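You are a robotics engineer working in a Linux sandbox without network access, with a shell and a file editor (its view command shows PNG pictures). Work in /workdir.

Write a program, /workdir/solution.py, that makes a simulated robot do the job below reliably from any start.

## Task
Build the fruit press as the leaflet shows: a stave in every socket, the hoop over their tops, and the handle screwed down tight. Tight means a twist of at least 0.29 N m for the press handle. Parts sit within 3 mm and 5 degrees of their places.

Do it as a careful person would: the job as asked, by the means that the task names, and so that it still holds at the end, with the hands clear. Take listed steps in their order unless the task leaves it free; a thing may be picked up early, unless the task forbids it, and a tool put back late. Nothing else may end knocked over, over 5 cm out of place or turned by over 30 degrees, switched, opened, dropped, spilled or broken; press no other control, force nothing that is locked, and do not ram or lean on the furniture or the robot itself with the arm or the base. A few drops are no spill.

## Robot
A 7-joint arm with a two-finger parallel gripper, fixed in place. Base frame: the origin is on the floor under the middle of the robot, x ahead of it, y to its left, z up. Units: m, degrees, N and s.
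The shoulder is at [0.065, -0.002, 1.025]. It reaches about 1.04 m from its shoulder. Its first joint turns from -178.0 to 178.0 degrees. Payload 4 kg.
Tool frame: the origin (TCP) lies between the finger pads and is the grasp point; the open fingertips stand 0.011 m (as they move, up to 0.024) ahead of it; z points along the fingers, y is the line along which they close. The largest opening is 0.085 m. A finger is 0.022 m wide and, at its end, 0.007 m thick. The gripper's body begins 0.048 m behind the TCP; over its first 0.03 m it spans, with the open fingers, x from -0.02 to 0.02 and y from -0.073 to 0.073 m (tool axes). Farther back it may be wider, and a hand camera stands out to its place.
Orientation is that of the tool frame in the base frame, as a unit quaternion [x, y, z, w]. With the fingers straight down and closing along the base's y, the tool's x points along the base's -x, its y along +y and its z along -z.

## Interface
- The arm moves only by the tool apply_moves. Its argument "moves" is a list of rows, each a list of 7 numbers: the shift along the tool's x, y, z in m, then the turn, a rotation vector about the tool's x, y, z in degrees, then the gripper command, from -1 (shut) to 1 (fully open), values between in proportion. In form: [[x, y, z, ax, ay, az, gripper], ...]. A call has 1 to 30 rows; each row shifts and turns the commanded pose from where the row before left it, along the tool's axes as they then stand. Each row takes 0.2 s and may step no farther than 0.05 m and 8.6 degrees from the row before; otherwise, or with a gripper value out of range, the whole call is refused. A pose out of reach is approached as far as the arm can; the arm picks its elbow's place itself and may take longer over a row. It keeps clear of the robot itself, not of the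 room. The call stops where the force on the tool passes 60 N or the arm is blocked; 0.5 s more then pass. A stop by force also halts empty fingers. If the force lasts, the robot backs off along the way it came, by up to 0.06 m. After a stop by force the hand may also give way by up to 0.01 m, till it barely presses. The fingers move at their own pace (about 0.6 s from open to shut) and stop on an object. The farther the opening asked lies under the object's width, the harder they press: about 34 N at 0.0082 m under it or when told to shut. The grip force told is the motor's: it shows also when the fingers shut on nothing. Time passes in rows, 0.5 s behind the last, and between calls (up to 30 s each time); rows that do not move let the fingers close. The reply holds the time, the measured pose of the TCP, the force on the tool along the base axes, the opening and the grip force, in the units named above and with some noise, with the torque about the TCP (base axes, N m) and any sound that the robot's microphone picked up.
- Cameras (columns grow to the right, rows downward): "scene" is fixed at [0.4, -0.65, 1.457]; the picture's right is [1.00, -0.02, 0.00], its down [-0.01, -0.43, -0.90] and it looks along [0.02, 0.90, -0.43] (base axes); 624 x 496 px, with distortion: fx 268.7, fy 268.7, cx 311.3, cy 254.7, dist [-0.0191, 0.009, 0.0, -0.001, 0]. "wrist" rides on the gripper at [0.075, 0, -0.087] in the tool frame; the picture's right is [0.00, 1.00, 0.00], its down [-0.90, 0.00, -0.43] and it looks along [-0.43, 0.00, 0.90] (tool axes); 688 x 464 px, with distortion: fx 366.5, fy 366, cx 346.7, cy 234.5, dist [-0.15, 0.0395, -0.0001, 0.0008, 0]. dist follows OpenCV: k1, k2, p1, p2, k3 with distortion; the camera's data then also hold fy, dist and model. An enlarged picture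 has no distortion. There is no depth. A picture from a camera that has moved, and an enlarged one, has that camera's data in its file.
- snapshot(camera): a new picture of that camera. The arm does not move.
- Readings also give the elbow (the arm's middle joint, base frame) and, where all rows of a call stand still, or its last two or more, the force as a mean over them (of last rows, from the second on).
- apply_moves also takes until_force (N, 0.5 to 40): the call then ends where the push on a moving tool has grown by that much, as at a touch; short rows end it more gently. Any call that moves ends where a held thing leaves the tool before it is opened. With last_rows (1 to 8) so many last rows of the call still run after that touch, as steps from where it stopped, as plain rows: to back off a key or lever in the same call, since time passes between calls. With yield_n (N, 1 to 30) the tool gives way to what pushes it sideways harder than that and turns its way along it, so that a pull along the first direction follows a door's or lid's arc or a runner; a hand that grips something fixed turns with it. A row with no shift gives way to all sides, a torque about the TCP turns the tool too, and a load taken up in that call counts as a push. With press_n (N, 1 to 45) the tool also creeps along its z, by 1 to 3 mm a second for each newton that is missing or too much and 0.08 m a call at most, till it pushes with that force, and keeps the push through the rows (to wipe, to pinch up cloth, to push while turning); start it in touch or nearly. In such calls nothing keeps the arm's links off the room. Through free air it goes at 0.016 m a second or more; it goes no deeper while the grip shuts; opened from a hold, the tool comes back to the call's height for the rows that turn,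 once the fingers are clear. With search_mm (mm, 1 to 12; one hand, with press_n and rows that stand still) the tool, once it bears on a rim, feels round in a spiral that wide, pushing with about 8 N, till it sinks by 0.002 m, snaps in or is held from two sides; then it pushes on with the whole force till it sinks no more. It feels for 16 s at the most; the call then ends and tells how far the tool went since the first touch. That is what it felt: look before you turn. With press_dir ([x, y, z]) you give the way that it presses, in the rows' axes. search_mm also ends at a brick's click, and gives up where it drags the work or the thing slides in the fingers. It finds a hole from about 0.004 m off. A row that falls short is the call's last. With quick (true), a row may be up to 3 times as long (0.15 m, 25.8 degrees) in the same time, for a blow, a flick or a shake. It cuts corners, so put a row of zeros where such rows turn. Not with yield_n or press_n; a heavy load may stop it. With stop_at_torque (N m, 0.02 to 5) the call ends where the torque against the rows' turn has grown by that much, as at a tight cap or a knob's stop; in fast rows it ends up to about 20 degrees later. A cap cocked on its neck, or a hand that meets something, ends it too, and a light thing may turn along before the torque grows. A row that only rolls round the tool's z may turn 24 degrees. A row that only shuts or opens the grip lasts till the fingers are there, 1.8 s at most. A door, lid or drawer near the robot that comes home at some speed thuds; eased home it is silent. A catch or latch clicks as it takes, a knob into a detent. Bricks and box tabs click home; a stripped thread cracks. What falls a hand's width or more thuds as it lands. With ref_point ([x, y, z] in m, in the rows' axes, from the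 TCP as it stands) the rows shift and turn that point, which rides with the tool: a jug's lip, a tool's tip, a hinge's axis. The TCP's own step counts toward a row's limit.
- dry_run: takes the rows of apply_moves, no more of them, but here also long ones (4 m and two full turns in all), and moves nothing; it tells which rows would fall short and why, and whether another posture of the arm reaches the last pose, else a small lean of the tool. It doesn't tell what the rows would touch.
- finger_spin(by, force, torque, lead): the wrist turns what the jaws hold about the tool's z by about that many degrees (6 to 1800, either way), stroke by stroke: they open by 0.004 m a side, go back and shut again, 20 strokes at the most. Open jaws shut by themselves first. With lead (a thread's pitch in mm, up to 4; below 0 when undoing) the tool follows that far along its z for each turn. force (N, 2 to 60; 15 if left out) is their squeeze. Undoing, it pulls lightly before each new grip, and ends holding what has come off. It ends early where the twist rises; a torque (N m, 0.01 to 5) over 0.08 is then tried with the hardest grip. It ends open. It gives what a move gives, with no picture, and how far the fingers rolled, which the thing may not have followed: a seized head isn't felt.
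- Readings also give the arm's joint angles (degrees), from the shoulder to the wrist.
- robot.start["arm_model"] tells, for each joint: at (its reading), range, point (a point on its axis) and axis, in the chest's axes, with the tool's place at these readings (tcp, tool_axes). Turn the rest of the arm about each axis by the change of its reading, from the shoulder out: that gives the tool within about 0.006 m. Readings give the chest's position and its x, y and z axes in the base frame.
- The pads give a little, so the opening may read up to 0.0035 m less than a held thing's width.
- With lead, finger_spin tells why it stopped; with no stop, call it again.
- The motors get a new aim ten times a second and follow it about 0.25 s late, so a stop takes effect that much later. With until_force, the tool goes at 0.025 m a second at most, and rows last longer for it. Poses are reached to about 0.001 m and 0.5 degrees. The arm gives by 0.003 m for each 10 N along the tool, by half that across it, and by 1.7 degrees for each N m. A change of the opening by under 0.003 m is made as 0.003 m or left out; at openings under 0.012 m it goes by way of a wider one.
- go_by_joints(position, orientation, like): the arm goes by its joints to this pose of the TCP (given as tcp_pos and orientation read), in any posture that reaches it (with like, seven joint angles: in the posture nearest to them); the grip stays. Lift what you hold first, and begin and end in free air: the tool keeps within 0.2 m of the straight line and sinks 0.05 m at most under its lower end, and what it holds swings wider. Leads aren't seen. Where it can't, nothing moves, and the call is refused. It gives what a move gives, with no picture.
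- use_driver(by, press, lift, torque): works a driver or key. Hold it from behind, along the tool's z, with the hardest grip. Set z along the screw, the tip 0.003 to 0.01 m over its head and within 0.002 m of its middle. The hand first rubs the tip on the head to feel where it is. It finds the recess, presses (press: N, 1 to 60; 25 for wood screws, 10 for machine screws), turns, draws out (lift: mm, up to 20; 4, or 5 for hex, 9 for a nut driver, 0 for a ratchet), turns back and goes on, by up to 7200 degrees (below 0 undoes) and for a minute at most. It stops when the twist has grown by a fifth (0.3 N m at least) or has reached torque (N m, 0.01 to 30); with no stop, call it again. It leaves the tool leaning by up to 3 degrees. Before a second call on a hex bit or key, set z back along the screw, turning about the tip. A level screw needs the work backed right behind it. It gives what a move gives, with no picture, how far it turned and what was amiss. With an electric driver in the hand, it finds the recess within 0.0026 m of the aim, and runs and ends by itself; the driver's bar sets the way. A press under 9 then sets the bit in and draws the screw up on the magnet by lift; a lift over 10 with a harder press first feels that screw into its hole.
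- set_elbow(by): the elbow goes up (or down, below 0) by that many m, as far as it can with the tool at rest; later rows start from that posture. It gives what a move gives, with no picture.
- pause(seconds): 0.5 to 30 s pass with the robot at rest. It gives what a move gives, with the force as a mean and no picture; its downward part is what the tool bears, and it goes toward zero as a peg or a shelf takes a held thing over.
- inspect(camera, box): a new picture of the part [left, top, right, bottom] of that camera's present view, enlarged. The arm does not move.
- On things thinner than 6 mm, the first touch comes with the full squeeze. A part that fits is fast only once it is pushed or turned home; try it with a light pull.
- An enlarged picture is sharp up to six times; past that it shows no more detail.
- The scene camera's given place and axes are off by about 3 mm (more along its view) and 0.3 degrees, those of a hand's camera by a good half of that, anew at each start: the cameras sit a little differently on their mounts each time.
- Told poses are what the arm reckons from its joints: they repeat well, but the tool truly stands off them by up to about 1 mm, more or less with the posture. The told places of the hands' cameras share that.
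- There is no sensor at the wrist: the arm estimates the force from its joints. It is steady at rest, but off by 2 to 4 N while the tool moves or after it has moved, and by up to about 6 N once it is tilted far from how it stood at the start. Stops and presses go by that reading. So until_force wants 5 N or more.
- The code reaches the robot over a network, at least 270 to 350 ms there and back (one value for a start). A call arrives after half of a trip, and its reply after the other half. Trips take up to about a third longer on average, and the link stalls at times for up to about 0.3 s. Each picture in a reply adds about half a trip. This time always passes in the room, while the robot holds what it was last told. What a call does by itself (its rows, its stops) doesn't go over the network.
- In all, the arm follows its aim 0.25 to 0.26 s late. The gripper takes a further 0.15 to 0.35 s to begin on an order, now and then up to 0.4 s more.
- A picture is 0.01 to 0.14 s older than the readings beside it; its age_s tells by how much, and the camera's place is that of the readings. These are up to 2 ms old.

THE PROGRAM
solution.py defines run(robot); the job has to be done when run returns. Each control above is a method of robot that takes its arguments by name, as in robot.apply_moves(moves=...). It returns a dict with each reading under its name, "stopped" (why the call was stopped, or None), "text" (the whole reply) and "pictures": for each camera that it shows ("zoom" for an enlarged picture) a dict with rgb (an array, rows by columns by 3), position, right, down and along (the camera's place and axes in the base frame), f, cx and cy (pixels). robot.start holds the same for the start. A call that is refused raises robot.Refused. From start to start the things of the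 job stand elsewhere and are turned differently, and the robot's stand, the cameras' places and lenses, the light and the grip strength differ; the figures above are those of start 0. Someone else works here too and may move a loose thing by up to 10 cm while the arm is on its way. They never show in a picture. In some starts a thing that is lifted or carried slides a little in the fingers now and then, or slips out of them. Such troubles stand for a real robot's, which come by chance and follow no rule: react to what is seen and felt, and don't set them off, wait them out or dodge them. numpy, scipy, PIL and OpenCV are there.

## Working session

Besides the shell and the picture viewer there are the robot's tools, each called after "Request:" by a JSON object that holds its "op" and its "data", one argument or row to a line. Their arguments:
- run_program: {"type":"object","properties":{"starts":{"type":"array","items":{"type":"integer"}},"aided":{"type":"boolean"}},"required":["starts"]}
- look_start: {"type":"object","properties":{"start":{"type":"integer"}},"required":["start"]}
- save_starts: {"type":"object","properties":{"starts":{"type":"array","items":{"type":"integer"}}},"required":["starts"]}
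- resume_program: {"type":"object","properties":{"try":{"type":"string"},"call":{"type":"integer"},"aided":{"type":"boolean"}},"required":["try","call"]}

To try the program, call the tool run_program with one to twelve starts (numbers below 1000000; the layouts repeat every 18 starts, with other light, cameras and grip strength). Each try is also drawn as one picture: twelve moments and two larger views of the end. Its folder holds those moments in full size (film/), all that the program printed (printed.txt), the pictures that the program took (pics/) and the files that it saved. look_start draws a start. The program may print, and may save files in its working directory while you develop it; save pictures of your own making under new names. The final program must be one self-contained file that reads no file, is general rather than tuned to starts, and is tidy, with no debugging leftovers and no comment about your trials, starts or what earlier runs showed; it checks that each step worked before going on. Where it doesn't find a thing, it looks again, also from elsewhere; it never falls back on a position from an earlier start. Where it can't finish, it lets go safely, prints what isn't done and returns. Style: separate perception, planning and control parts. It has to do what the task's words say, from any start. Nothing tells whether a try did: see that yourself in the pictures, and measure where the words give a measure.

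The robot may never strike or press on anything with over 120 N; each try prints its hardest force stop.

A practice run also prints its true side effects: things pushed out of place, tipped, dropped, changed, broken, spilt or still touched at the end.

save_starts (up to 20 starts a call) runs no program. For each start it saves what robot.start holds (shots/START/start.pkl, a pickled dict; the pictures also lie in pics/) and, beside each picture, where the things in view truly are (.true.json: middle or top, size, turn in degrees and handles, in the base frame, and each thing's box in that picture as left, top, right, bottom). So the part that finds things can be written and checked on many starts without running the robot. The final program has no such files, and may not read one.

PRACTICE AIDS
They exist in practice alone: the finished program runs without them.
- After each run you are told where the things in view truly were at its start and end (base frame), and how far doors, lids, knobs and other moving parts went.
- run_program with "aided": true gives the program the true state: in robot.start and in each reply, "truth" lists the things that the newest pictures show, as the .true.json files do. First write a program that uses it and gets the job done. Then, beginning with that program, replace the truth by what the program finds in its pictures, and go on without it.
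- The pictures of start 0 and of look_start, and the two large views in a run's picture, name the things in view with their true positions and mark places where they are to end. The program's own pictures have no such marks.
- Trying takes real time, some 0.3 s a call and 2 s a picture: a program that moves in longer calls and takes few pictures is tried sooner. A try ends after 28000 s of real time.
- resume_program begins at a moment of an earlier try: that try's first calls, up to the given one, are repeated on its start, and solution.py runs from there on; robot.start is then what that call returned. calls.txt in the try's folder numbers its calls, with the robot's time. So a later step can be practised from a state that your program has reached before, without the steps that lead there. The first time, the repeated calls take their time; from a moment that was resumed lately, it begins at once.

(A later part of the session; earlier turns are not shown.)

```bash
cd /workdir; cat src/2_perception.py
```

```text
# =====================================================================================
# Perception
# =====================================================================================

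def told_camera(picture):
    return rigid(pose(picture["position"], np.stack([picture["right"], picture["down"], picture["along"]], 1)))


class View:
    """A picture with its camera. mount corrects the camera's told place (mm) and axes (degrees)."""
    COLOURS = ("wood", "red", "light")

    def __init__(self, picture, white=np.ones(3), mount=np.zeros(6), tool=None, gap=None):
        self.picture, self.white, self.tool, self.gap = picture, white, tool, gap
        self.size = picture["rgb"].shape[:2]
        self.focal = np.array([picture["f"], picture.get("fy") or picture["f"]])
        self.centre = np.array([picture["cx"], picture["cy"]])
        dist = picture.get("dist")
        self.dist = np.zeros(5) if dist is None else np.asarray(dist, float)
        self._channels, self._slopes = {}, None
        self.remount(mount)

    def remount(self, mount):
        camera = told_camera(self.picture) @ pose(mount[:3] * MM, turn(mount[3:]))
        self.place, self.axes = camera[:3, 3], camera[:3, :3]

    def _ideal(self, points):
        local = (np.asarray(points) - self.place) @ self.axes
        return local[..., :2] / np.maximum(local[..., 2:], 0.004)

    def _to_pixels(self, xy):
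        k1, k2, p1, p2, k3 = self.dist
        x, y = xy[..., 0], xy[..., 1]
        r2 = np.minimum(x * x + y * y, 2.5)
        gain = 1 + r2 * (k1 + r2 * (k2 + r2 * k3))
        return np.stack([x * gain + 2 * p1 * x * y + p2 * (r2 + 2 * x * x),
                         y * gain + 2 * p2 * x * y + p1 * (r2 + 2 * y * y)], -1) * self.focal + self.centre

    def project(self, points):
        return self._to_pixels(self._ideal(points))

    def on_level(self, pixels, height):
        """Where the rays through pixels meet the level plane at height."""
        pixels = np.asarray(pixels, float)
        xy = (pixels - self.centre) / self.focal
        for _ in range(12):
            xy = xy + (pixels - self._to_pixels(xy)) / self.focal
        rays = np.concatenate([xy, np.ones_like(xy[..., :1])], -1) @ self.axes.T
        return self.place + rays * (height - self.place[2]) / np.minimum(rays[..., 2:], -0.02)

    def scale(self, point):
        """Pixels per m at a point."""
        return self.focal[0] / max((point - self.place) @ self.axes[:, 2], 0.02)

    def sample(self, image, pixels, outside=0.0):
        return map_coordinates(image, [pixels[..., 1], pixels[..., 0]], output=np.float32, order=1, cval=outside)

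    def channel(self, name):
        """An image that is high on things of the named colour."""
        if not self._channels:
            rgb = cv2.GaussianBlur(self.picture["rgb"].astype(np.float32), (0, 0), 0.7)
            r, g, b = np.moveaxis(rgb / self.white.astype(np.float32), -1, 0)
            light = np.log((r + g + b) / 3 + 8)
            self._channels = {"wood": (np.minimum(g, r) - b) / (g + b + 24), "red": (r - g) / (r + g + 16),
                              "light": light * 0.3, "dark": np.log(np.maximum(r, g) + 8) * -0.3,
                              "paint": r / 400}
        return self._channels[name]

    def contrast(self, pixels, normals):
        """How sharply the picture changes along the normals, per pixel."""
        if self._slopes is None:
            self._slopes = [np.gradient(cv2.GaussianBlur(self.channel(name), (0, 0), 1.0)) for name in self.COLOURS]
        return np.linalg.norm([self.sample(across, pixels) * normals[..., 0] + self.sample(down, pixels) * normals[..., 1]
                               for down, across in self._slopes], axis=0)

    def colour_mask(self, colour):
        wood, red = self.channel("wood"), self.channel("red")
        if colour == "wood":
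            return (wood > 0.11) & (red > 0.03) & (red < wood + 0.13)
        if colour == "red":
            return (red > 0.17) & (red > wood + 0.13)
        dark = self.channel("dark")
        small = cv2.resize(dark, None, fx=0.25, fy=0.25, interpolation=cv2.INTER_AREA)
        width = int(self.focal[0] * 0.08) | 1
        around = cv2.morphologyEx(small, cv2.MORPH_OPEN, np.ones((width, width), np.uint8))
        return (dark - cv2.resize(around, self.size[::-1]) > 0.135) & (abs(red) < 0.09) & (abs(wood) < 0.09)

    def hull(self, vertices):
        """Indices of the vertices on a convex piece's outline, in order."""
        return cv2.convexHull(self._ideal(vertices).astype(np.float32), returnPoints=False)[:, 0]

    def cover(self, pieces, grow=0):
        """The pixels that convex pieces cover."""
        mask = np.zeros(self.size, np.uint8)
        steps = np.linspace(0, 1, 6, endpoint=False)[None, :, None]
        for piece in pieces:
            if ((piece - self.place) @ self.axes[:, 2]).max() > 0.02:
                xy = self._ideal(piece)[self.hull(piece)]
                xy = (xy[:, None] + steps * (np.roll(xy, -1, 0) - xy)[:, None]).reshape(-1, 2)
                cv2.fillPoly(mask, [np.round(self._to_pixels(xy) * 4).astype(np.int32)], 1, shift=2)
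        return cv2.dilate(mask, np.ones((2 * grow + 1,) * 2, np.uint8)) if grow else mask

    def hidden(self, pieces=()):
        """The pixels taken by the hand and by the given pieces."""
        hand = [] if self.tool is None else [apply(self.tool, piece) for piece in hand_in_sight(self.gap)]
        return self.cover(hand + list(pieces), grow=2)

    def box_around(self, points, border=8):
        pixels = self.project(points)
        low = np.clip(pixels.min(0) - border, 0, np.array(self.size[::-1]) - 40)
        high = np.clip(pixels.max(0) + border, low + 40, self.size[::-1])
        return [int(v) for v in (*low, *high)]


def white_balance(picture, pixels=None):
    """The colour cast, from the picture's nearly grey pixels (or from those among the given ones)."""
    rgb = cv2.blur(picture["rgb"].astype(np.float32), (5, 5))
    if pixels is not None:
        pixels = pixels[((pixels >= 0) & (pixels < rgb.shape[1::-1])).all(1)].astype(int)
        rgb = rgb[pixels[:, 1], pixels[:, 0]]
    rgb = rgb.reshape(-1, 3)
    grey = rgb[(rgb.min(1) > np.maximum(50, 0.72 * rgb.max(1))) & (rgb.max(1) < 245)]
    return np.median(grey / grey.mean(1, keepdims=True), 0) if len(grey) > 50 else np.ones(3)


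@dataclass
class Edges:
    """Model points, and the pixels and normals of the picture's edges that they were matched with."""
    points: np.ndarray
    pixels: np.ndarray
    normals: np.ndarray
    sought: int

    def misfit(self, view, frame):
        return ((view.project(apply(frame, self.points)) - self.pixels) * self.normals).sum(1)


def find_edges(view, channel, frame, points, normals, reach, hidden):
    """Looks along each image normal, up to reach pixels either way, for where the channel falls.

    With no channel, any change of colour or brightness counts.
    """
    pixels = view.project(apply(frame, points))
    steps = np.arange(-np.ceil(reach) - 2, np.ceil(reach) + 2.1, 0.5)
    lines = pixels[:, None] + steps[None, :, None] * normals[:, None]
    along = normals[:, None, ::-1] * [1, -1]
    values = [sum(view.sample(view.channel(name), lines + s * along) for s in (-1.5, 0, 1.5)) / 3
              for name in ([channel] if channel else View.COLOURS)]
    slopes = gaussian_filter1d(values, 2.0, order=1, axis=2)
    blind = gaussian_filter1d(view.sample(hidden, lines, outside=1.0), 1.5, axis=1) > 0.05
    fall = np.where(blind, 0, -slopes[0] if channel else np.linalg.norm(slopes, axis=0))
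    peaks = (fall[:, 1:-1] >= fall[:, :-2]) & (fall[:, 1:-1] > fall[:, 2:]) & ~blind[:, :-2] & ~blind[:, 2:]
    merit = np.where(peaks, fall[:, 1:-1], 0) / (1 + (steps[1:-1] / (reach + 2)) ** 2)
    rows, best = np.arange(len(points)), merit.argmax(1) + 1
    a, b, c = fall[rows, best - 1], fall[rows, best], fall[rows, best + 1]
    offset = steps[best] + 0.25 * np.clip((a - c) / np.minimum(a - 2 * b + c, -1e-9), -1, 1)
    in_sight = ~blind[:, len(steps) // 2]
    good = in_sight & (merit.max(1) > 0.004)
    return Edges(points[good], (pixels + offset[:, None] * normals)[good], normals[good], int(in_sight.sum()))


def level_normals(view, frame, points, outward):
    """Image normals of level edges whose low side lies toward outward (in the model's frame)."""
    pixels = view.project(apply(frame, points))
    along = view.project(apply(frame, points + np.cross(outward, Z) * 1e-4)) - pixels
    normals = unit(along[:, ::-1] * [1, -1])
    side = ((view.project(apply(frame, points + outward * 1e-4)) - pixels) * normals).sum(1)
    return normals * np.where(side < 0, -1, 1)[:, None]


def outline(view, kind, frame):
    """Model points on a part's outline as the camera sees it, with outward image normals."""
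    points, normals = [], []
    placed = [apply(frame, piece) for piece in kind.pieces]
    for i, piece in enumerate(kind.pieces):
        order = view.hull(placed[i])
        order = np.append(order, order[0])
        run = np.append(0, np.cumsum(np.linalg.norm(np.diff(view.project(placed[i][order]), axis=0), axis=1) + 1e-9))
        count = int(np.clip(run[-1] / 3, 24, 240))
        at = (np.arange(count) + 0.5) / count * run[-1]
        k = np.searchsorted(run, at) - 1
        edge = piece[order[k + 1]] - piece[order[k]]
        found = piece[order[k]] + edge * ((at - run[k]) / (run[k + 1] - run[k]))[:, None]
        pixels = view.project(apply(frame, found))
        along = view.project(apply(frame, found + unit(edge) * 1e-4)) - pixels
        keep = np.ones(count, bool)
        if len(placed) > 1:
            keep = view.sample(view.cover(placed[:i] + placed[i + 1:], grow=1), pixels) < 0.5
        points.append(found[keep])
        normals.append(unit(along[:, ::-1] * [1, -1])[keep])
    if kind is HOOP:
        inward = -circle(1.0, 0.0, 120)
        wall_seen = ((apply(inverse(frame), view.place) + inward * kind.bore) * inward).sum(1) > 0
        points.append(-inward * kind.bore + np.outer(np.where(wall_seen, HOOP_LIP, kind.height), Z))
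        normals.append(level_normals(view, frame, points[-1], inward))
    return np.vstack(points), np.vstack(normals)


def solve(misfit, x, spread, tolerance):
    """Robust least squares from x; spread is how far each unknown is expected to be from zero."""
    prior = 1 / np.asarray(spread, float) ** 2
    for _ in range(2):
        errors = misfit(x)
        slopes = np.stack([(misfit(x + e * 0.01) - errors) / 0.01 for e in np.eye(len(x))], 1)
        step = np.zeros(len(x))
        for widen in (4, 2, 1, 1, 1):
            weight = 1 / (1 + ((errors + slopes @ step) / (tolerance * widen)) ** 2) ** 2 / 4
            normal = slopes.T @ (slopes * weight[:, None]) + np.diag(prior)
            step = -np.linalg.solve(normal, slopes.T @ (weight * errors) + prior * x)
        x = x + step
    return x


def narrowing(first, last=2.5):
    """Search widths in pixels, halving from first to last."""
    return np.geomspace(max(first, last), last, 2 + int(np.log2(max(first / last, 1))))


def fit_outline(view, kind, pose_of, spread, reach, hidden):
    """Fits the unknowns of a part's pose to its outline. Gives the pose and the share that matches.

    A last unknown takes up the pixel or so by which blur swells a bright part.
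    """
    x = np.zeros(len(spread) + 1)
    scale = view.scale(apply(pose_of(x), kind.middle))
    for pixels in narrowing(reach * scale):
        frame = pose_of(x)
        edges = find_edges(view, kind.colour, frame, *outline(view, kind, frame), pixels, hidden)
        if len(edges.points) < 10:
            return frame, 0.0
        x = solve(lambda v: edges.misfit(view, pose_of(v)) + v[-1], x, (*spread, 0.3), pixels / 2)
    close = abs(edges.misfit(view, pose_of(x)) + np.clip(x[-1], -1.2, 1.2)) < max(1.2, 0.0006 * scale)
    return pose_of(x), close.sum() / edges.sought


def slid(frame, middle):
    """Poses got by sliding (mm) and turning (degrees) a thing on its level support."""
    return lambda x: shifted(turned_about(middle, Z * x[2]) @ frame, np.array([x[0], x[1], 0]) * MM)


def blobs(mask, least):
    """Each connected patch of a mask as its filled picture and its border pixels."""
    mask = cv2.morphologyEx(mask.astype(np.uint8), cv2.MORPH_OPEN, np.ones((3, 3), np.uint8))
    for border in cv2.findContours(mask, cv2.RETR_EXTERNAL, cv2.CHAIN_APPROX_NONE)[0]:
        if cv2.contourArea(border) >= least:
            yield cv2.drawContours(np.zeros_like(mask), [border], -1, 1, -1), border[:, 0]


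def footprint(view, border, height):
    """Middle, length, width and bearing of the rectangle round a patch, taken to lie at height."""
    (x, y), (a, b), angle = cv2.minAreaRect((view.on_level(border, height)[:, :2] / MM).astype(np.float32))
    return np.array([x * MM, y * MM, height]), max(a, b) * MM, min(a, b) * MM, angle + (90 if b > a else 0)


# ------------------------------------------------------------------ the pan and the leaflet

@lru_cache(maxsize=None)
def pan_edges():
    """Points on the sharp edges of sockets, ring and rim, each with the way to its darker side."""
    points, outward = [], []
    for index in range(SOCKETS):
        frame = shifted(socket_pose(index), Z * (RING_TOP - PAN_FLOOR))
        for s in (-1, 1):
            for u in (-0.35, -0.12, 0.12, 0.35):
                points.append(apply(frame, [u * SOCKET_WIDTH, s * SOCKET_THICK / 2, 0]))
                outward.append(-s * frame[:3, 1])
            for u in (-0.25, 0.0, 0.25):
                points.append(apply(frame, [s * SOCKET_WIDTH / 2, u * SOCKET_THICK, 0]))
                outward.append(-s * frame[:3, 0])
    rays = circle(1.0, 0.0, 90)
    return (np.vstack([points, circle(RING_RADIUS, RING_TOP, 90), circle(RIM_INNER, RIM_TOP, 90)]),
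            np.vstack([outward, rays, -rays]))


def spot_pan(view):
    """The rough middle of the pan's rim, from the largest round red patch and its apparent size."""
    best = None
    red = cv2.morphologyEx(view.colour_mask("red").astype(np.uint8), cv2.MORPH_CLOSE, np.ones((3, 3), np.uint8))
    for patch, border in blobs(red, 300):
        rays = unit(view.on_level(border, view.place[2] - 1.0) - view.place)
        sight = unit(rays.mean(0))
        across = rays @ unit(np.cross(sight, Z + X * 1e-6))
        middle = view.place + sight * 2 * PAN_RADIUS / np.ptp(across)
        _, length, width, _ = footprint(view, border, middle[2])
        if width > 0.15 and length < 0.32 and np.hypot(*middle[:2]) < 1.1 and 0.5 < middle[2] < 1.0:
            if best is None or patch.sum() > best[0]:
                best = patch.sum(), middle
    return None if best is None else best[1]


def match_pan(view, frame, reach, hidden):
    points, outward = pan_edges()
    return find_edges(view, "paint", frame, points, level_normals(view, frame, points, outward), reach, hidden)


def moved_pan(frame, x):
    return pose(frame[:3, 3] + x[:3] * MM, turn(Z * x[3]) @ frame[:3, :3])


def fit_pan(view, frame, reach=0.003, in_front=(), spread=(5, 5, 0.3, 2)):
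    """Refines the pan's pose in one picture. Gives it, the share of edges that match and their number."""
    x = np.zeros(4)
    hidden = view.hidden(in_front)
    for pixels in narrowing(reach * view.scale(frame[:3, 3])):
        edges = match_pan(view, moved_pan(frame, x), pixels, hidden)
        if len(edges.points) < 20:
            return frame, 0.0, 0
        x = solve(lambda v: edges.misfit(view, moved_pan(frame, v)), x, spread, pixels / 2)
    close = int((abs(edges.misfit(view, moved_pan(frame, x))) < 1.3).sum())
    return moved_pan(frame, x), close / edges.sought, close


def wood_in_place(view, parts, in_front):
    """Whether a picture shows wood where the wooden ones of the parts should be."""
    drawn = view.cover([piece for t in parts if t.kind.colour == "wood" for piece in t.pieces()])
    hidden = view.hidden(in_front + [piece for t in parts if t.kind.colour != "wood" for piece in t.pieces()])
    seen = (cv2.erode(drawn, np.ones((3, 3), np.uint8)) > 0) & (hidden == 0)
    log("  wood", seen.sum(), seen.sum() and view.colour_mask("wood")[seen].mean().round(2))  #DEV
    return seen.sum() > 1500 and view.colour_mask("wood")[seen].mean() > 0.8


def find_pan(view):
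    """The pan's pose, but for whole socket steps of turn, from a close picture; or None."""
    middle = spot_pan(view)
    if middle is None:
        return None
    fits = [fit_pan(view, pose(middle - Z * RIM_TOP, turn(Z * yaw)), 0.008, spread=(30, 30, 30, 10))
            for yaw in np.arange(0, 360 / SOCKETS, 5)]
    frame, share, _ = max(fits, key=lambda fit: fit[2])
    return frame if share > 0.7 else None


def calibrate(views, frame):
    """The hand camera's mounting error and the pan's pose, from pictures taken from several sides."""
    x = np.zeros(10 + 6 * len(views))
    spread = np.r_[10, 10, 10, 5, [1.5] * 3, [0.15] * 3, ([0.15] * 3 + [0.04] * 3) * len(views)] * 1.5

    def misfit(v, matches):
        errors = []
        for view, edges, wobble in zip(views, matches, v[10:].reshape(-1, 6)):
            view.remount(v[4:10] + wobble)
            errors.append(edges.misfit(view, moved_pan(frame, v)))
        return np.concatenate(errors)

    own = [fit_pan(view, frame, 0.006, spread=(10, 10, 10, 5))[0] for view in views]
    matches = [match_pan(view, seen, 3, view.hidden()) for view, seen in zip(views, own)]
    for tolerance in (20, 5, 1.2):
        x = solve(lambda v: misfit(v, matches), x, spread, tolerance)
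    return x[4:10], moved_pan(frame, x)


def face_spout(views, frame, in_front=()):
    """Turns the pan's pose by whole socket steps so that its x points away from the steel spout."""
    angles = np.arange(SOCKETS) * 360 / SOCKETS
    scores = []
    for view in views:
        hidden, row = view.hidden([*(apply(frame, piece) for piece in PAN_PIECES), *in_front]), []
        for angle in angles:
            local = [[[-r, s, 0.036] for r in np.linspace(0.103, 0.116, 8)]
                     for s in (-0.011, -0.003, -0.0015, 0.0, 0.0015, 0.003, 0.011)]
            pixels = view.project(apply(frame @ pose(rotation=turn(Z * angle)), local))
            seen = (view.sample(hidden, pixels, outside=1.0) < 0.5).all(0)
            grey = np.maximum(view.sample(view.channel("wood"), pixels), view.sample(view.channel("red"), pixels)) < 0.1
            light = view.sample(view.channel("light"), pixels)
            gleam = (light[1:-1].max(0) - light[[0, -1]].max(0)) * grey[3]
            row.append(gleam[seen].sum())
        scores.append(row)
    return frame @ pose(rotation=turn(Z * angles[np.sum(scores, 0).argmax()]))


LEAFLET_WIDTH, LEAFLET_DEPTH, LEAFLET_HEIGHT = 0.42, 0.17, 0.265


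def find_leaflet(views, pan):
    """The pose of the leaflet's foot, a long pale edge behind the pan; its x points to the back."""
    away = bearing(pan[:3, 3])
    angles, depths = away + np.arange(-56, 57, 2.0), np.arange(0.09, 0.32, 0.005)
    sides = np.arange(-0.42, 0.421, 0.01)
    ahead, left = direction(angles)[:, None, None], direction(angles + 90)[:, None, None]
    points = pan[:3, 3] + ahead * depths[:, None, None] + left * sides[:, None]
    total, count = np.zeros(points.shape[:3]), np.zeros(points.shape[:3])
    for view in views:
        hidden = view.hidden([apply(pan, piece) for piece in PAN_PIECES]) | view.colour_mask("wood")
        near, far = view.project(points - ahead * 0.007), view.project(points + ahead * 0.007)
        seen = view.sample(hidden, near, 1.0) + view.sample(hidden, far, 1.0) < 0.1
        rise = view.sample(view.channel("light"), far) - view.sample(view.channel("light"), near)
        total += seen * (np.clip(rise, 0, 0.08) - 0.03)
        count += seen
    span = int(LEAFLET_WIDTH / 0.01)
    running = np.cumsum(total / np.maximum(count, 1), axis=2)
    score = (running[..., span:] - running[..., :-span]) / span
    a, d, s = np.unravel_index(score.argmax(), score.shape)
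    return pose(points[a, d, s + span // 2], turn(Z * angles[a])) if score.max() > 0.012 else None


# ------------------------------------------------------------------ loose parts

def resting(kind, rotation, middle, table):
    """The pose of a part that lies on the table with its middle over the given point."""
    frame = pose(middle - rotation @ kind.middle, rotation)
    return shifted(frame, Z * (table - min(apply(frame, piece)[:, 2].min() for piece in kind.pieces)))


def guesses(view, colour, border, table):
    """The parts and poses that could account for a patch, judged by its size."""
    def lying(kind, height, rotation):
        middle, _, _, angle = footprint(view, border, table + height / 2)
        return kind, resting(kind, turn(Z * angle) @ rotation, middle, table)

    _, length, width, _ = footprint(view, border, table + 0.012)
    upright, on_side = np.eye(3), turn(Y * 90)
    if colour == "red" and 0.085 < length < 0.14 and 0.022 < width < 0.06:
        yield lying(HANDLE, 0.034, upright)
    if colour != "wood":
        return
    if 0.09 < length < 0.15 and 0.009 < width < 0.042:
        yield lying(STAVE, STAVE_THICK, on_side @ turn(Z * 90))
        yield lying(STAVE, STAVE_WIDTH, on_side)
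    if 0.092 < length < 0.135 and 0.07 < width:
        yield lying(PLATE, 0.014, upright)
    if 0.045 < length < 0.105 and 0.036 < width < 0.068:
        yield lying(BLOCK, BLOCK_HEIGHT, upright)
    if 0.027 < length < 0.052 and 0.025 < width < 0.04:
        yield lying(COLLAR, COLLAR_HEIGHT, upright)


def sighting(view, kind, frame, hidden, reach):
    """Fits a guessed part to the picture; gives it as a Thing, and the share of its outline that matches."""
    middle = apply(frame, kind.middle)
    spread = (30, 30, 30 if kind in (STAVE, HANDLE) or lean(frame) > 45 else 0.01)
    frame, share = fit_outline(view, kind, slid(frame, middle), spread, reach, hidden)
    sight = view.place - middle
    return Thing(kind, frame, float(sight @ sight / sight[2] / max(share, 0.01))), share


def find_hoop(view, table, hidden):
    """The dark ring of the hoop's size in a picture, or None."""
    step, top = 0.003, table + HOOP_HEIGHT
    axis = np.arange(-0.6, 0.6, step)
    grid = np.stack([*np.meshgrid(axis + view.place[0], axis + view.place[1]), np.full((len(axis),) * 2, top)], -1)
    pixels = view.project(grid)
    seen = 1 - view.sample(hidden, pixels, outside=1.0)
    dark = view.sample(view.colour_mask("dark").astype(np.uint8), pixels)
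    radius = np.hypot(*np.mgrid[-34:35, -34:35]) * step
    band = ((radius > HOOP_INNER + step) & (radius < HOOP_OUTER - step)).astype(np.float32)
    rest = ((radius < HOOP_INNER - 0.016) | ((radius > HOOP_OUTER + 0.016) & (radius < 0.1))).astype(np.float32)
    score = cv2.filter2D(dark * seen, -1, band / band.sum() - rest / rest.sum())
    if score.max() < 0.45:
        return None
    middle = grid[np.unravel_index(score.argmax(), score.shape)]
    thing, share = sighting(view, HOOP, pose(middle - Z * HOOP_HEIGHT), hidden, 0.012)
    return thing if share > 0.6 else None


def find_things(view, table, hidden):
    """The loose parts that lie on the table in plain sight."""
    things = []
    for colour in ("wood", "red"):
        for patch, border in blobs(view.colour_mask(colour) & (hidden == 0), 80):
            best = None
            for kind, frame in guesses(view, colour, border, table):
                thing, share = sighting(view, kind, frame, hidden, 0.008)
                drawn = view.cover(thing.pieces()) & (hidden == 0)
                overlap = (drawn & patch).sum() / (drawn | patch).sum()
                if share > 0.6 and overlap > 0.75 and (best is None or share + overlap > best[0]):
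                    best = share + overlap, thing
            if best:
                things.append(best[1])
    hoop = find_hoop(view, table, hidden)
    return things + [hoop] if hoop else things



# ------------------------------------------------------------------ the part in the hand

def sharp_edges(view, kind, frame):
    """A part's outline and the visible edges within it, with their image normals."""
    eye = apply(inverse(frame), view.place)
    rays = circle(1.0, 0.0, 60)
    points, outward = np.zeros((0, 3)), np.zeros((0, 3))
    if 0 < kind.bore < 0.01:
        bevel = 0.002 if kind is BLOCK else 0.001
        top, bottom = rays * kind.bore + Z * (kind.height - bevel), rays * kind.bore + Z * bevel
        passing = bottom + (eye - bottom) * (top[0, 2] - bevel) / (eye[2] - bevel)
        through = np.linalg.norm(passing[:, :2], axis=1) < kind.bore - 0.001
        points, outward = np.vstack([top, bottom[through]]), np.vstack([rays, rays[through]])
    if kind is PLATE:
        points = np.vstack([points, rays * (PLATE_HUB_RADIUS - 0.0005) + Z * (kind.height - 0.0005)])
        outward = np.vstack([outward, rays])
    border, normals = outline(view, kind, frame)
    return np.vstack([border, points]), np.vstack([normals, level_normals(view, frame, points, outward)])


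def fit_hold(view, held, in_front=()):
    """The held part's pose in the tool frame, and the share of its edges that match.

    It can only have slid over the pads or turned between them; the less of that, the likelier.
    """
    kind, hidden = held.kind, view.hidden(in_front)
    pads = Z * (fingertip(view.gap) - 0.01)

    def pose_of(x):
        return view.tool @ shifted(turned_about(pads, x[3:]) @ held.frame, x[:3] * MM)

    def refined(x):
        for pixels in (3.0, 2.0):
            edges = find_edges(view, None, pose_of(x), *sharp_edges(view, kind, pose_of(x)), pixels - 1, hidden)
            if len(edges.points) < 15:
                return x, 0.0
            x = solve(lambda v: edges.misfit(view, pose_of(v)), x, (2, 0.5, 2, 0.5, 3, 0.5), pixels / 2)
        points, normals = sharp_edges(view, kind, pose_of(x))
        sought = telling(view.project(apply(pose_of(x), points)), normals).sum()
        return x, telling(edges.pixels, edges.normals)[abs(edges.misfit(view, pose_of(x))) < 1.2].sum() / sought

    def telling(pixels, normals):
        return (1 - view.sample(hidden, pixels, outside=1.0)) * (0.25 + abs(normals[:, 1]))

    fits = [refined(np.zeros(6))]
    if fits[0][1] < 0.85:
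        sight = unit(pads - CAMERA_PLACE)
        slides = np.array([np.cross(Y, sight) * across + sight * deep
                           for across in np.arange(-10, 10.1, 0.5) for deep in np.arange(-9, 9.1, 1.5)])
        starts = []
        for angle in np.arange(-20, 20.1, 0.5 if kind is STAVE else 2.0):
            frame = pose_of(np.r_[0, 0, 0, 0, angle, 0])
            points, normals = sharp_edges(view, kind, frame)
            pixels = view.project(apply(frame, points) + (slides @ view.tool[:3, :3].T * MM)[:, None])
            weight, contrast = telling(pixels, normals), view.contrast(pixels, normals)
            score = (weight * contrast / (contrast + 0.012)).sum(1) / (weight.sum(1) + 3)
            starts.append((score.max(), np.r_[slides[score.argmax()], 0, angle, 0]))
        fits += [refined(x) for _, x in sorted(starts, key=lambda start: -start[0])[:6]]
    x, share = max(fits, key=lambda fit: fit[1] - 0.03 * np.sqrt(abs(fit[0]).sum()))
    return inverse(view.tool) @ pose_of(x), share
```

```bash
cd /workdir; cat src/3_planning.py
```

```text
# =====================================================================================
# Planning
# =====================================================================================

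class World:
    """What is known of the table: the pan, the leaflet, loose parts and parts that are built in."""

    def __init__(self, pan):
        self.pan = pan
        self.leaflet = None
        self.loose = []
        self.built = []
        self.area = None

    @property
    def table(self):
        return self.pan[2, 3]

    def press_parts(self):
        return [Thing(t.kind, self.pan @ t.frame) for t in self.built]

    def built_pieces(self):
        return self.press_pieces()[len(PAN_PIECES):]

    def press_pieces(self, pan=None):
        """The convex pieces of pan, spindle and built-in parts, with the pan where it is or at another pose."""
        pieces = list(PAN_PIECES) + [piece for t in self.built for piece in t.pieces()]
        return [apply(self.pan if pan is None else pan, piece) for piece in pieces]

    def stack_height(self):
        return PAN_FLOOR + sum(t.kind.height for t in self.built if t.kind in (PLATE, BLOCK, COLLAR))

    def of_kind(self, kind):
        return [t for t in self.loose if t.kind is kind]

    def forget(self, thing):
        self.loose = [t for t in self.loose if t.kind is not thing.kind or np.linalg.norm(t.middle - thing.middle) > 0.01]

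    def on_table(self, point):
        """How far a point lies inside the part of the table where things were seen."""
        return cv2.pointPolygonTest(self.area, (float(point[0]), float(point[1])), True)

    def note_area(self):
        points = [piece for t in self.loose for piece in t.pieces()] + [apply(self.pan, PAN_PIECES[0])]
        self.area = cv2.convexHull(np.vstack(points)[:, :2].astype(np.float32))

    def plausible(self, thing):
        if apart(thing.frame, self.pan) > 0.75:
            return False
        if self.leaflet is None:
            return True
        x, y, _ = apply(inverse(self.leaflet), thing.middle)
        return x < 0 or (abs(y) > LEAFLET_WIDTH / 2 and x < 0.3)

    def take_in(self, view, hidden, things):
        """Adds what a picture shows, and forgets what it shows to be gone."""
        def gone(old):
            drawn = view.cover(old.pieces()) > 0
            seen = drawn & (hidden == 0)
            if seen.sum() < max(150, 0.5 * drawn.sum()) or view.sample(drawn, view.project(old.middle[None]))[0] < 1:
                return False
            return view.colour_mask(old.kind.colour)[seen].mean() < (0.15 if old.kind is HOOP else 0.4)

        kept = [old for old in self.loose if not gone(old)]
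        for new in filter(self.plausible, things):
            twins = [old for old in kept if old.kind is new.kind and np.linalg.norm(old.middle - new.middle) < 0.018]
            if new.kind.count == 1:
                twins = [old for old in kept if old.kind is new.kind]
            better = [old for old in twins
                      if old.doubt < 0.7 * new.doubt and np.linalg.norm(old.middle - new.middle) < 0.006]
            kept = [old for old in kept if old not in twins] + (better[:1] or [new])
        self.loose = kept


class Kinematics:
    """The arm's joints, and its postures with the elbow straight up."""

    def __init__(self, start):
        model = start["arm_model"]
        points = np.array(model["point"]) + start["chest position"]
        self.shoulder = np.array([points[0, 0], points[0, 1], points[1, 2]])
        self.upper = np.linalg.norm(points[3] - points[1])
        self.fore = np.linalg.norm(points[5] - points[3])
        self.hand = np.linalg.norm(np.array(model["tcp"]) - model["point"][5])
        limits = np.array(model["range"])
        self.low = limits[:, 0] + [10, 10, 10, 10, 15, 6, 12]
        self.high = limits[:, 1] - [10, 10, 10, 6, 15, 6, 12]

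    def chain(self, q):
        """The tool's pose and the elbow's place at the joint angles q."""
        axes = turn(Z * q[0]) @ turn(Y * q[1])
        elbow = self.shoulder + axes[:, 2] * self.upper
        axes = axes @ turn(-Z * q[2]) @ turn(Y * q[3])
        wrist = elbow + axes[:, 2] * self.fore
        axes = axes @ turn(-Z * q[4]) @ turn(Y * q[5]) @ turn(Z * (180 - q[6]))
        return pose(wrist + axes[:, 2] * self.hand, axes), elbow

    def postures(self, tool):
        """The joint angles, within their limits, that bring the tool to a pose."""
        wrist = tool[:3, 3] - self.hand * tool[:3, 2] - self.shoulder
        out = np.hypot(*wrist[:2])
        cosine = (wrist @ wrist - self.upper ** 2 - self.fore ** 2) / (2 * self.upper * self.fore)
        if abs(cosine) > 1 or out < 0.2:
            return []
        bend = np.arccos(cosine)
        pitch = np.arctan2(out, wrist[2]) - np.arctan2(self.fore * np.sin(bend), self.upper + self.fore * cosine)
        arm = [bearing(wrist), np.degrees(pitch), 0.0, np.degrees(bend)]
        m = (turn(Z * arm[0]) @ turn(Y * (arm[1] + arm[3]))).T @ tool[:3, :3] @ turn(Z * 180)
        a, b, c = np.degrees([-np.arctan2(m[1, 2], m[0, 2]), np.arccos(np.clip(m[2, 2], -1, 1)),
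                              -np.arctan2(m[2, 1], -m[2, 0])])
        both = np.array([arm + [a, b, c], arm + [wrap(a + 180), -b, wrap(c + 180)]])
        return [q for q in both if b > 12 and (q > self.low).all() and (q < self.high).all()]

    def follow(self, q, tools):
        """The postures along a row of tool poses, from q on without a jump; or None."""
        track = []
        for tool in tools:
            q = min(self.postures(tool), key=lambda option: abs(option - q).max(), default=None)
            if q is None or (track and abs(q - track[-1]).max() > 50):
                return None
            track.append(q)
        return track

    @staticmethod
    def strain(q):
        """Grows as a posture nears a stretched arm, a straight wrist or a joint's end."""
        over = [35 - q[3], q[3] - 125, 30 - abs(q[5]), abs(q[5]) - 100, (abs(q[4]) - 80) / 2, (abs(q[6]) - 130) / 2]
        return float(np.sum(np.maximum(over, 0) ** 2)) / 400

    @staticmethod
    def effort(a, b):
        return float(np.linalg.norm((a - b) * [1, 1, 0.5, 1, 0.5, 0.5, 0.4])) / 100


@lru_cache(maxsize=None)
def skin(kind):
    """Points about 6 mm apart on a part's surface; with no kind, on the pan's."""
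    def tube(inner, outer, low, high):
        rings = [(r, z) for r in spaced(inner, outer) for z in (low, high)]
        rings += [(outer, z) for z in spaced(low, high)[1:-1]]
        return [circle(r, z, max(1, int(r / MM))) for r, z in rings]

    def spaced(low, high):
        return np.linspace(low, high, 2 + int((high - low) / 0.0065))

    if kind is None:
        return np.vstack(tube(0.09, PAN_RADIUS, 0.03, RIM_TOP) + tube(0.055, RING_RADIUS, RING_TOP, RING_TOP)
                         + tube(0, SPINDLE_RADIUS, PAN_FLOOR, SPINDLE_TOP)
                         + [circle(PAN_RADIUS, 0.012, 90), corners((-0.123, -0.005, 0.02), (-0.11, 0.005, 0.042))])
    if kind in (STAVE, HANDLE):
        low, high = np.vstack(kind.pieces).min(0), np.vstack(kind.pieces).max(0)
        return np.array(list(itertools.product(*map(spaced, low, high))))
    if kind is PLATE:
        return np.vstack(tube(0.02, kind.radius, 0, 0.014) + tube(kind.bore, 0.02, 0.014, kind.height))
    return np.vstack(tube(kind.bore, kind.radius, 0, kind.height))


class Obstacles:
    """Everything that the hand has to keep clear of, as points."""
    AMPLE = 0.04

    def __init__(self, world, but=None):
        self.table, self.leaflet = world.table, world.leaflet
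        things = [t for t in world.loose if t is not but] + world.press_parts()
        clouds = [apply(world.pan, skin(None))] + [apply(t.frame, skin(t.kind)) for t in things]
        if world.leaflet is not None:
            half = LEAFLET_WIDTH / 2 + 0.02
            sheet = [(u * LEAFLET_DEPTH - 0.015, y, u * (LEAFLET_HEIGHT + 0.015))
                     for u in np.linspace(0, 1, 20) for y in np.linspace(-half, half, 28)]
            clouds.append(apply(world.leaflet, sheet))
        self.points = np.vstack(clouds)
        self.tall = self.points[self.points[:, 2] > self.table + 0.12]

    def room(self, tool, solids):
        """The least distance from solids that ride with the tool to any thing."""
        if self.leaflet is not None:
            if apply(inverse(self.leaflet) @ tool, [[0, 0, -0.31], [0.05, 0, -0.1]])[:, 0].max() > LEAFLET_DEPTH:
                return -1.0
        extent = solid_vertices(solids)[0]
        local = (self.points - tool[:3, 3]) @ tool[:3, :3]
        local = local[((local > extent.min(0) - self.AMPLE) & (local < extent.max(0) + self.AMPLE)).all(1)]
        return min([self.AMPLE] + [solid.distance(local).min() for solid in solids if len(local)])

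    def headroom(self, tool, solids):
        """The height of the solids over the table."""
        vertices, margins = solid_vertices(solids)
        return (vertices @ tool[2, :3] - margins).min() + tool[2, 3] - self.table

    def forearm_room(self, elbow, wrist):
        along = np.clip((self.tall - elbow) @ (wrist - elbow) / np.sum((wrist - elbow) ** 2), 0, 1)
        return np.linalg.norm(self.tall - elbow - np.outer(along, wrist - elbow), axis=1).min() - 0.06


@lru_cache(maxsize=64)
def solid_vertices(solids):
    vertices = [solid.vertices() for solid in solids]
    return np.vstack(vertices), np.concatenate([np.full(len(v), s.margin) for v, s in zip(vertices, solids)])


@dataclass
class Approach:
    """A tool pose to work at, the pose from which it is reached in a straight line, and that one's posture."""
    tool: np.ndarray
    entry: np.ndarray
    q: np.ndarray
    cost: float
    opening: float = 0.0


def pinch(point, heading, tilt, width, floor):
    """The tool pose whose pads meet over point, with the fingers' lowest corner at the height floor."""
    axes, inset = attitude(heading, tilt), 0.010
    rise = inset * np.cos(np.radians(tilt)) + PAD_HALF_WIDTH * abs(np.sin(np.radians(tilt)))
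    return pose(np.array([point[0], point[1], floor + rise]) - axes[:, 2] * (fingertip(width) - inset), axes)


class Planner:
    """Chooses grasps, places, viewpoints and the ways between them."""
    HEADINGS = np.arange(-180, 180, 15.0)
    ANY_TILT = {tilt: abs(tilt) / 40 for tilt in (0, 15, -15, 30, -30, 45, 60, 70)}

    def __init__(self, kinematics, world):
        self.kin, self.world = kinematics, world

    # ---- choosing among tool poses

    def choose(self, options, q, obstacles, load=(), least=0.002):
        """The best of (tool, entry, opening, cost) options that is within reach and clear, or None."""
        ranked = []
        for tool, entry, opening, cost in options:
            line = [shifted(entry, (tool[:3, 3] - entry[:3, 3]) * s) for s in (0, 0.4, 0.75, 1)]
            for start in self.kin.postures(entry):
                track = self.kin.follow(start, line)
                if track:
                    total = cost + self.kin.effort(q, start) + max(map(self.kin.strain, track))
                    ranked.append((Approach(tool, entry, start, total, opening), line))
        best = None
        for option, line in sorted(ranked, key=lambda pair: pair[0].cost):
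            if best is not None and option.cost >= best.cost:
                break
            hand = hand_solids(option.opening)
            room = min(obstacles.room(tool, hand) for tool in line)
            if room < least or obstacles.headroom(option.tool, hand[8:]) < 0.003:
                continue
            if load and obstacles.room(option.entry, load) < 0.002:
                continue
            option.cost += (max(0.012 - room, 0) / 0.007) ** 2
            if best is None or option.cost < best.cost:
                best = option
        return best

    def viewpoint(self, target, distance, q, gap, held=None, headings=None, wanted_slant=0):
        """A pose from which the hand camera sees target, past what is held, at about that distance and slant."""
        options = []
        for heading in self.HEADINGS if headings is None else headings:
            for slant, far in itertools.product(range(wanted_slant - 10, 60, 10), (1.0, 0.85, 0.7)):
                axes = attitude(heading, slant + (7 if held else 17))
                camera = target - attitude(heading, slant)[:, 2] * distance * far
                tool = pose(camera - axes @ CAMERA_PLACE, axes)
                options.append((tool, tool, gap, ((slant - wanted_slant) / 25) ** 2 + 4 * (1 - far)))
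        return self.choose(options, q, Obstacles(self.world), part_solids(held.kind, held.frame) if held else (), 0.025)

    # ---- grasps

    def grasp(self, thing, tilts, q):
        """How to take a loose part; tilts maps each usable tilt of the hand to its cost."""
        options = [(tool, shifted(tool, Z * (0.035 + self._reach_down(thing, tool))), opening, cost)
                   for tool, opening, cost in self._grasps(thing, tilts)]
        return self.choose(options, q, Obstacles(self.world, but=thing), least=0.0015)

    @staticmethod
    def _reach_down(thing, tool):
        return np.vstack(thing.pieces())[:, 2].max() - tool[2, 3] + 0.024

    def _grasps(self, thing, tilts):
        kind, middle, table = thing.kind, thing.middle, self.world.table
        if kind is STAVE and lean(thing.frame) < 20:
            for side in (0, 180):
                heading = bearing(thing.frame[:3, 0]) + side
                yield pinch(middle, heading, 0, STAVE_THICK, table + STAVE_LENGTH - 0.017), 0.036, 0.0
        elif kind is STAVE:
            width = STAVE_WIDTH if abs(thing.frame[2, 1]) > 0.7 else STAVE_THICK
            for end, (tilt, cost), back, play in itertools.product(
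                    (1, -1), tilts.items(), (0.022, 0.010, 0.034, 0.048), (0.014, 0.008)):
                along = thing.frame[:3, 2] * end
                yield (pinch(middle - along * back, bearing(along), tilt, width, table + 0.002), width + play,
                       cost + 40 * abs(back - 0.022) + 80 * (0.014 - play))
        elif kind is HOOP:
            for heading, (tilt, cost), side in itertools.product(self.HEADINGS, tilts.items(), (90, -90)):
                wall = middle + direction(heading + side) * (HOOP_OUTER + HOOP_INNER) / 2
                yield pinch(wall, heading, tilt, kind.grip_width, table + 0.003), kind.grip_width + 0.022, cost
        else:
            floor = table + {PLATE: 0.016, BLOCK: 0.014, COLLAR: 0.002, HANDLE: 0.005}[kind]
            headings = bearing(thing.frame[:3, 0]) + np.array([0, 180]) if kind is HANDLE else self.HEADINGS
            for heading, (tilt, cost), play in itertools.product(headings, tilts.items(), (0.018, 0.010)):
                yield (pinch(middle, heading, tilt, kind.grip_width, floor), kind.grip_width + play,
                       cost + 60 * (0.018 - play))

    def usable_tilts(self, kind, seat, rise, tilts, q):
        """Those of the tilts with which the hand can also bring a round part down to its seat."""
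        sample = Thing(kind, pose(Z * self.world.table))
        usable = {}
        for tilt, cost in tilts.items():
            tool, _, _ = next(self._grasps(sample, {tilt: cost}))
            if self.placement(Thing(kind, inverse(tool) @ sample.frame), seat, Z * rise, self.HEADINGS, q):
                usable[tilt] = cost
        return usable

    # ---- places

    def placement(self, held, seat, offset, yaws, q, opening=None):
        """How to bring a held part onto its seat from that offset, turned by any of the yaws."""
        tools = [seat @ pose(rotation=turn(Z * yaw)) @ inverse(held.frame) for yaw in yaws]
        options = [(tool, shifted(tool, seat[:3, :3] @ offset), opening or held.kind.grip_width + 0.012, 0.0)
                   for tool in tools]
        return self.choose(options, q, Obstacles(self.world), part_solids(held.kind, held.frame))

    def free_spots(self, near, wanted, count=10):
        """Bare places on the table with their costs: near the given points, with the wanted room around."""
        obstacles = Obstacles(self.world)
        low, high = self.world.area[:, 0].min(0), self.world.area[:, 0].max(0)
        spots = []
        for x, y in itertools.product(np.arange(low[0], high[0], 0.03), np.arange(low[1], high[1], 0.03)):
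            spot = np.array([x, y, self.world.table])
            inside, out = self.world.on_table(spot), np.linalg.norm((spot - self.kin.shoulder)[:2])
            if inside > 0.02 and 0.33 < out < 0.68:
                room = np.linalg.norm(obstacles.points[:, :2] - spot[:2], axis=1).min()
                way = sum(np.linalg.norm((spot - point)[:2]) for point in near)
                if room > 0.4 * wanted:
                    spots.append((2 * way + 4 * max(1 - room / wanted, 0) + 15 * max(0.08 - inside, 0), spot))
        chosen = []
        for cost, spot in sorted(spots, key=lambda pair: pair[0]):
            if len(chosen) < count and all(np.linalg.norm(spot - other) > 0.05 for _, other in chosen):
                chosen.append((cost, spot))
        return chosen

    def standing_place(self, held, q):
        """Where and how to stand a held stave on its end, with little wood behind it for the camera."""
        here = self.kin.chain(q)[0][:3, 3]
        wood = np.array([t.middle for t in self.world.loose] + [self.world.pan[:3, 3]] * 4)
        options = []
        for (cost, spot), yaw in itertools.product(self.free_spots([here, self.world.pan[:3, 3]], 0.08), self.HEADINGS):
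            tool = pose(spot, turn(Z * yaw)) @ inverse(held.frame)
            behind = (wood - spot) @ turn(Z * bearing(tool[:3, 2]))
            clutter = np.sum((behind[:, 0] > 0) & (abs(behind[:, 1]) < 0.07 + 0.15 * behind[:, 0]))
            options.append((tool, shifted(tool, Z * 0.025), 0.05, cost + 0.15 * clutter))
        return self.choose(options, q, Obstacles(self.world), part_solids(STAVE, held.frame), least=0.006)

    def handier_place(self, held, rotation, tilts, q):
        """Where to put a held part down, lying as it did, so that it can be taken with one of the tilts."""
        here, obstacles = self.kin.chain(q)[0][:3, 3], Obstacles(self.world)
        load = part_solids(held.kind, held.frame)
        options = []
        for (cost, spot), yaw in itertools.product(self.free_spots([here], 0.13), self.HEADINGS):
            tool = resting(held.kind, turn(Z * yaw) @ rotation, spot, self.world.table) @ inverse(held.frame)
            if obstacles.room(tool, load) > 0.015:
                options.append((tool, shifted(tool, Z * 0.03), held.kind.grip_width + 0.014, cost))
        for _ in range(30):
            plan = self.choose(options, q, obstacles, load, least=0.004)
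            if plan is None or self.grasp(Thing(held.kind, plan.tool @ held.frame), tilts, plan.q):
                return plan
            options = [option for option in options if option[0] is not plan.tool]
        return None

    # ---- ways

    def route(self, q, goal, solids, carrying=False, barred=()):
        """Stops (tool pose, posture) that lead by straight joint moves from q to an Approach's entry; or None."""
        obstacles = Obstacles(self.world)
        stops = [(self.kin.chain(q)[0], q), (goal.entry, goal.q)]
        for share in (0, 1, 0.5):
            like = q + (goal.q - q) * share
            tool = self.kin.chain(like)[0]
            inward = unit((self.kin.shoulder - tool[:3, 3]) * [1, 1, 0])
            shifts = [Z * up + inward * back for up in (0.04, 0.09, 0.15, 0.22) for back in (0, 0.12)]
            shifts += [turn(Z * a) @ inward * 0.09 + Z * 0.018 for a in range(0, 360, 30)]
            for via in (shifted(tool, shift) for shift in shifts):
                stops += [(via, track[0]) for track in [self.kin.follow(like, [via])] if track]
        rooms = [self._room_at(obstacles, posture, solids) for _, posture in stops]
        lengths = np.array([[0.4 + self.kin.effort(qa, qb) + 2 * np.linalg.norm((a - b)[:3, 3])
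                             for b, qb in stops] for a, qa in stops])
        for i, (tool, posture) in enumerate(stops[2:], 2):
            if rooms[i] < 0.012 or any(np.allclose(posture, other, atol=1) for other in barred):
                lengths[:, i] = np.inf
            elif carrying:
                lengths[:, i] += 30 * max(0.03 - self.world.on_table(tool[:3, 3]), 0)
        checked = set()
        for _ in range(400):
            path = shortest_path(lengths)
            if path is None:
                return None
            leg = next((leg for leg in zip(path, path[1:]) if leg not in checked), None)
            if leg is None:
                return [stops[i] for i in path[1:]]
            checked.add(leg)
            if not self._leg_clear(obstacles, *(stops[i][1] for i in leg), *(rooms[i] for i in leg), solids):
                lengths[leg] = np.inf
        return None

    def _room_at(self, obstacles, q, solids):
        tool, elbow = self.kin.chain(q)
        return min(obstacles.room(tool, solids), obstacles.headroom(tool, solids),
                   obstacles.forearm_room(elbow, apply(tool, -Z * self.kin.hand)))

    def _leg_clear(self, obstacles, a, b, room_a, room_b, solids):
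        count = 3 + int(self.kin.effort(a, b) * 70)
        shares = np.linspace(0, 1, count + 1)
        places = np.array([self.kin.chain(a + (b - a) * s)[0][:3, 3] for s in shares])
        straight = places[0] + np.outer(shares, places[-1] - places[0])
        if np.linalg.norm(places - straight, axis=1).max() > 0.17 or places[:, 2].min() < straight[:, 2].min() - 0.04:
            return False
        for i in sorted(range(1, count), key=lambda k: k * 0.618 % 1):
            from_a, to_b = np.linalg.norm(places[i] - places[[0, -1]], axis=1)
            needed = min(0.022, room_a - 0.003 + 0.12 * from_a, room_b - 0.003 + 0.12 * to_b)
            if self._room_at(obstacles, a + (b - a) * shares[i], solids) < needed:
                return False
        return True


def shortest_path(lengths):
    """The shortest way from node 0 to node 1 through a matrix of lengths, or None."""
    best = np.full(len(lengths), np.inf)
    best[0] = 0.0
    before = np.zeros(len(lengths), int)
    for _ in range(6):
        through = best[:, None] + lengths
        better = through.min(0) < best
        before[better], best[better] = through.argmin(0)[better], through.min(0)[better]
    if np.isinf(best[1]):
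        return None
    path = [1]
    while path[0] != 0:
        path.insert(0, int(before[path[0]]))
    return path
```

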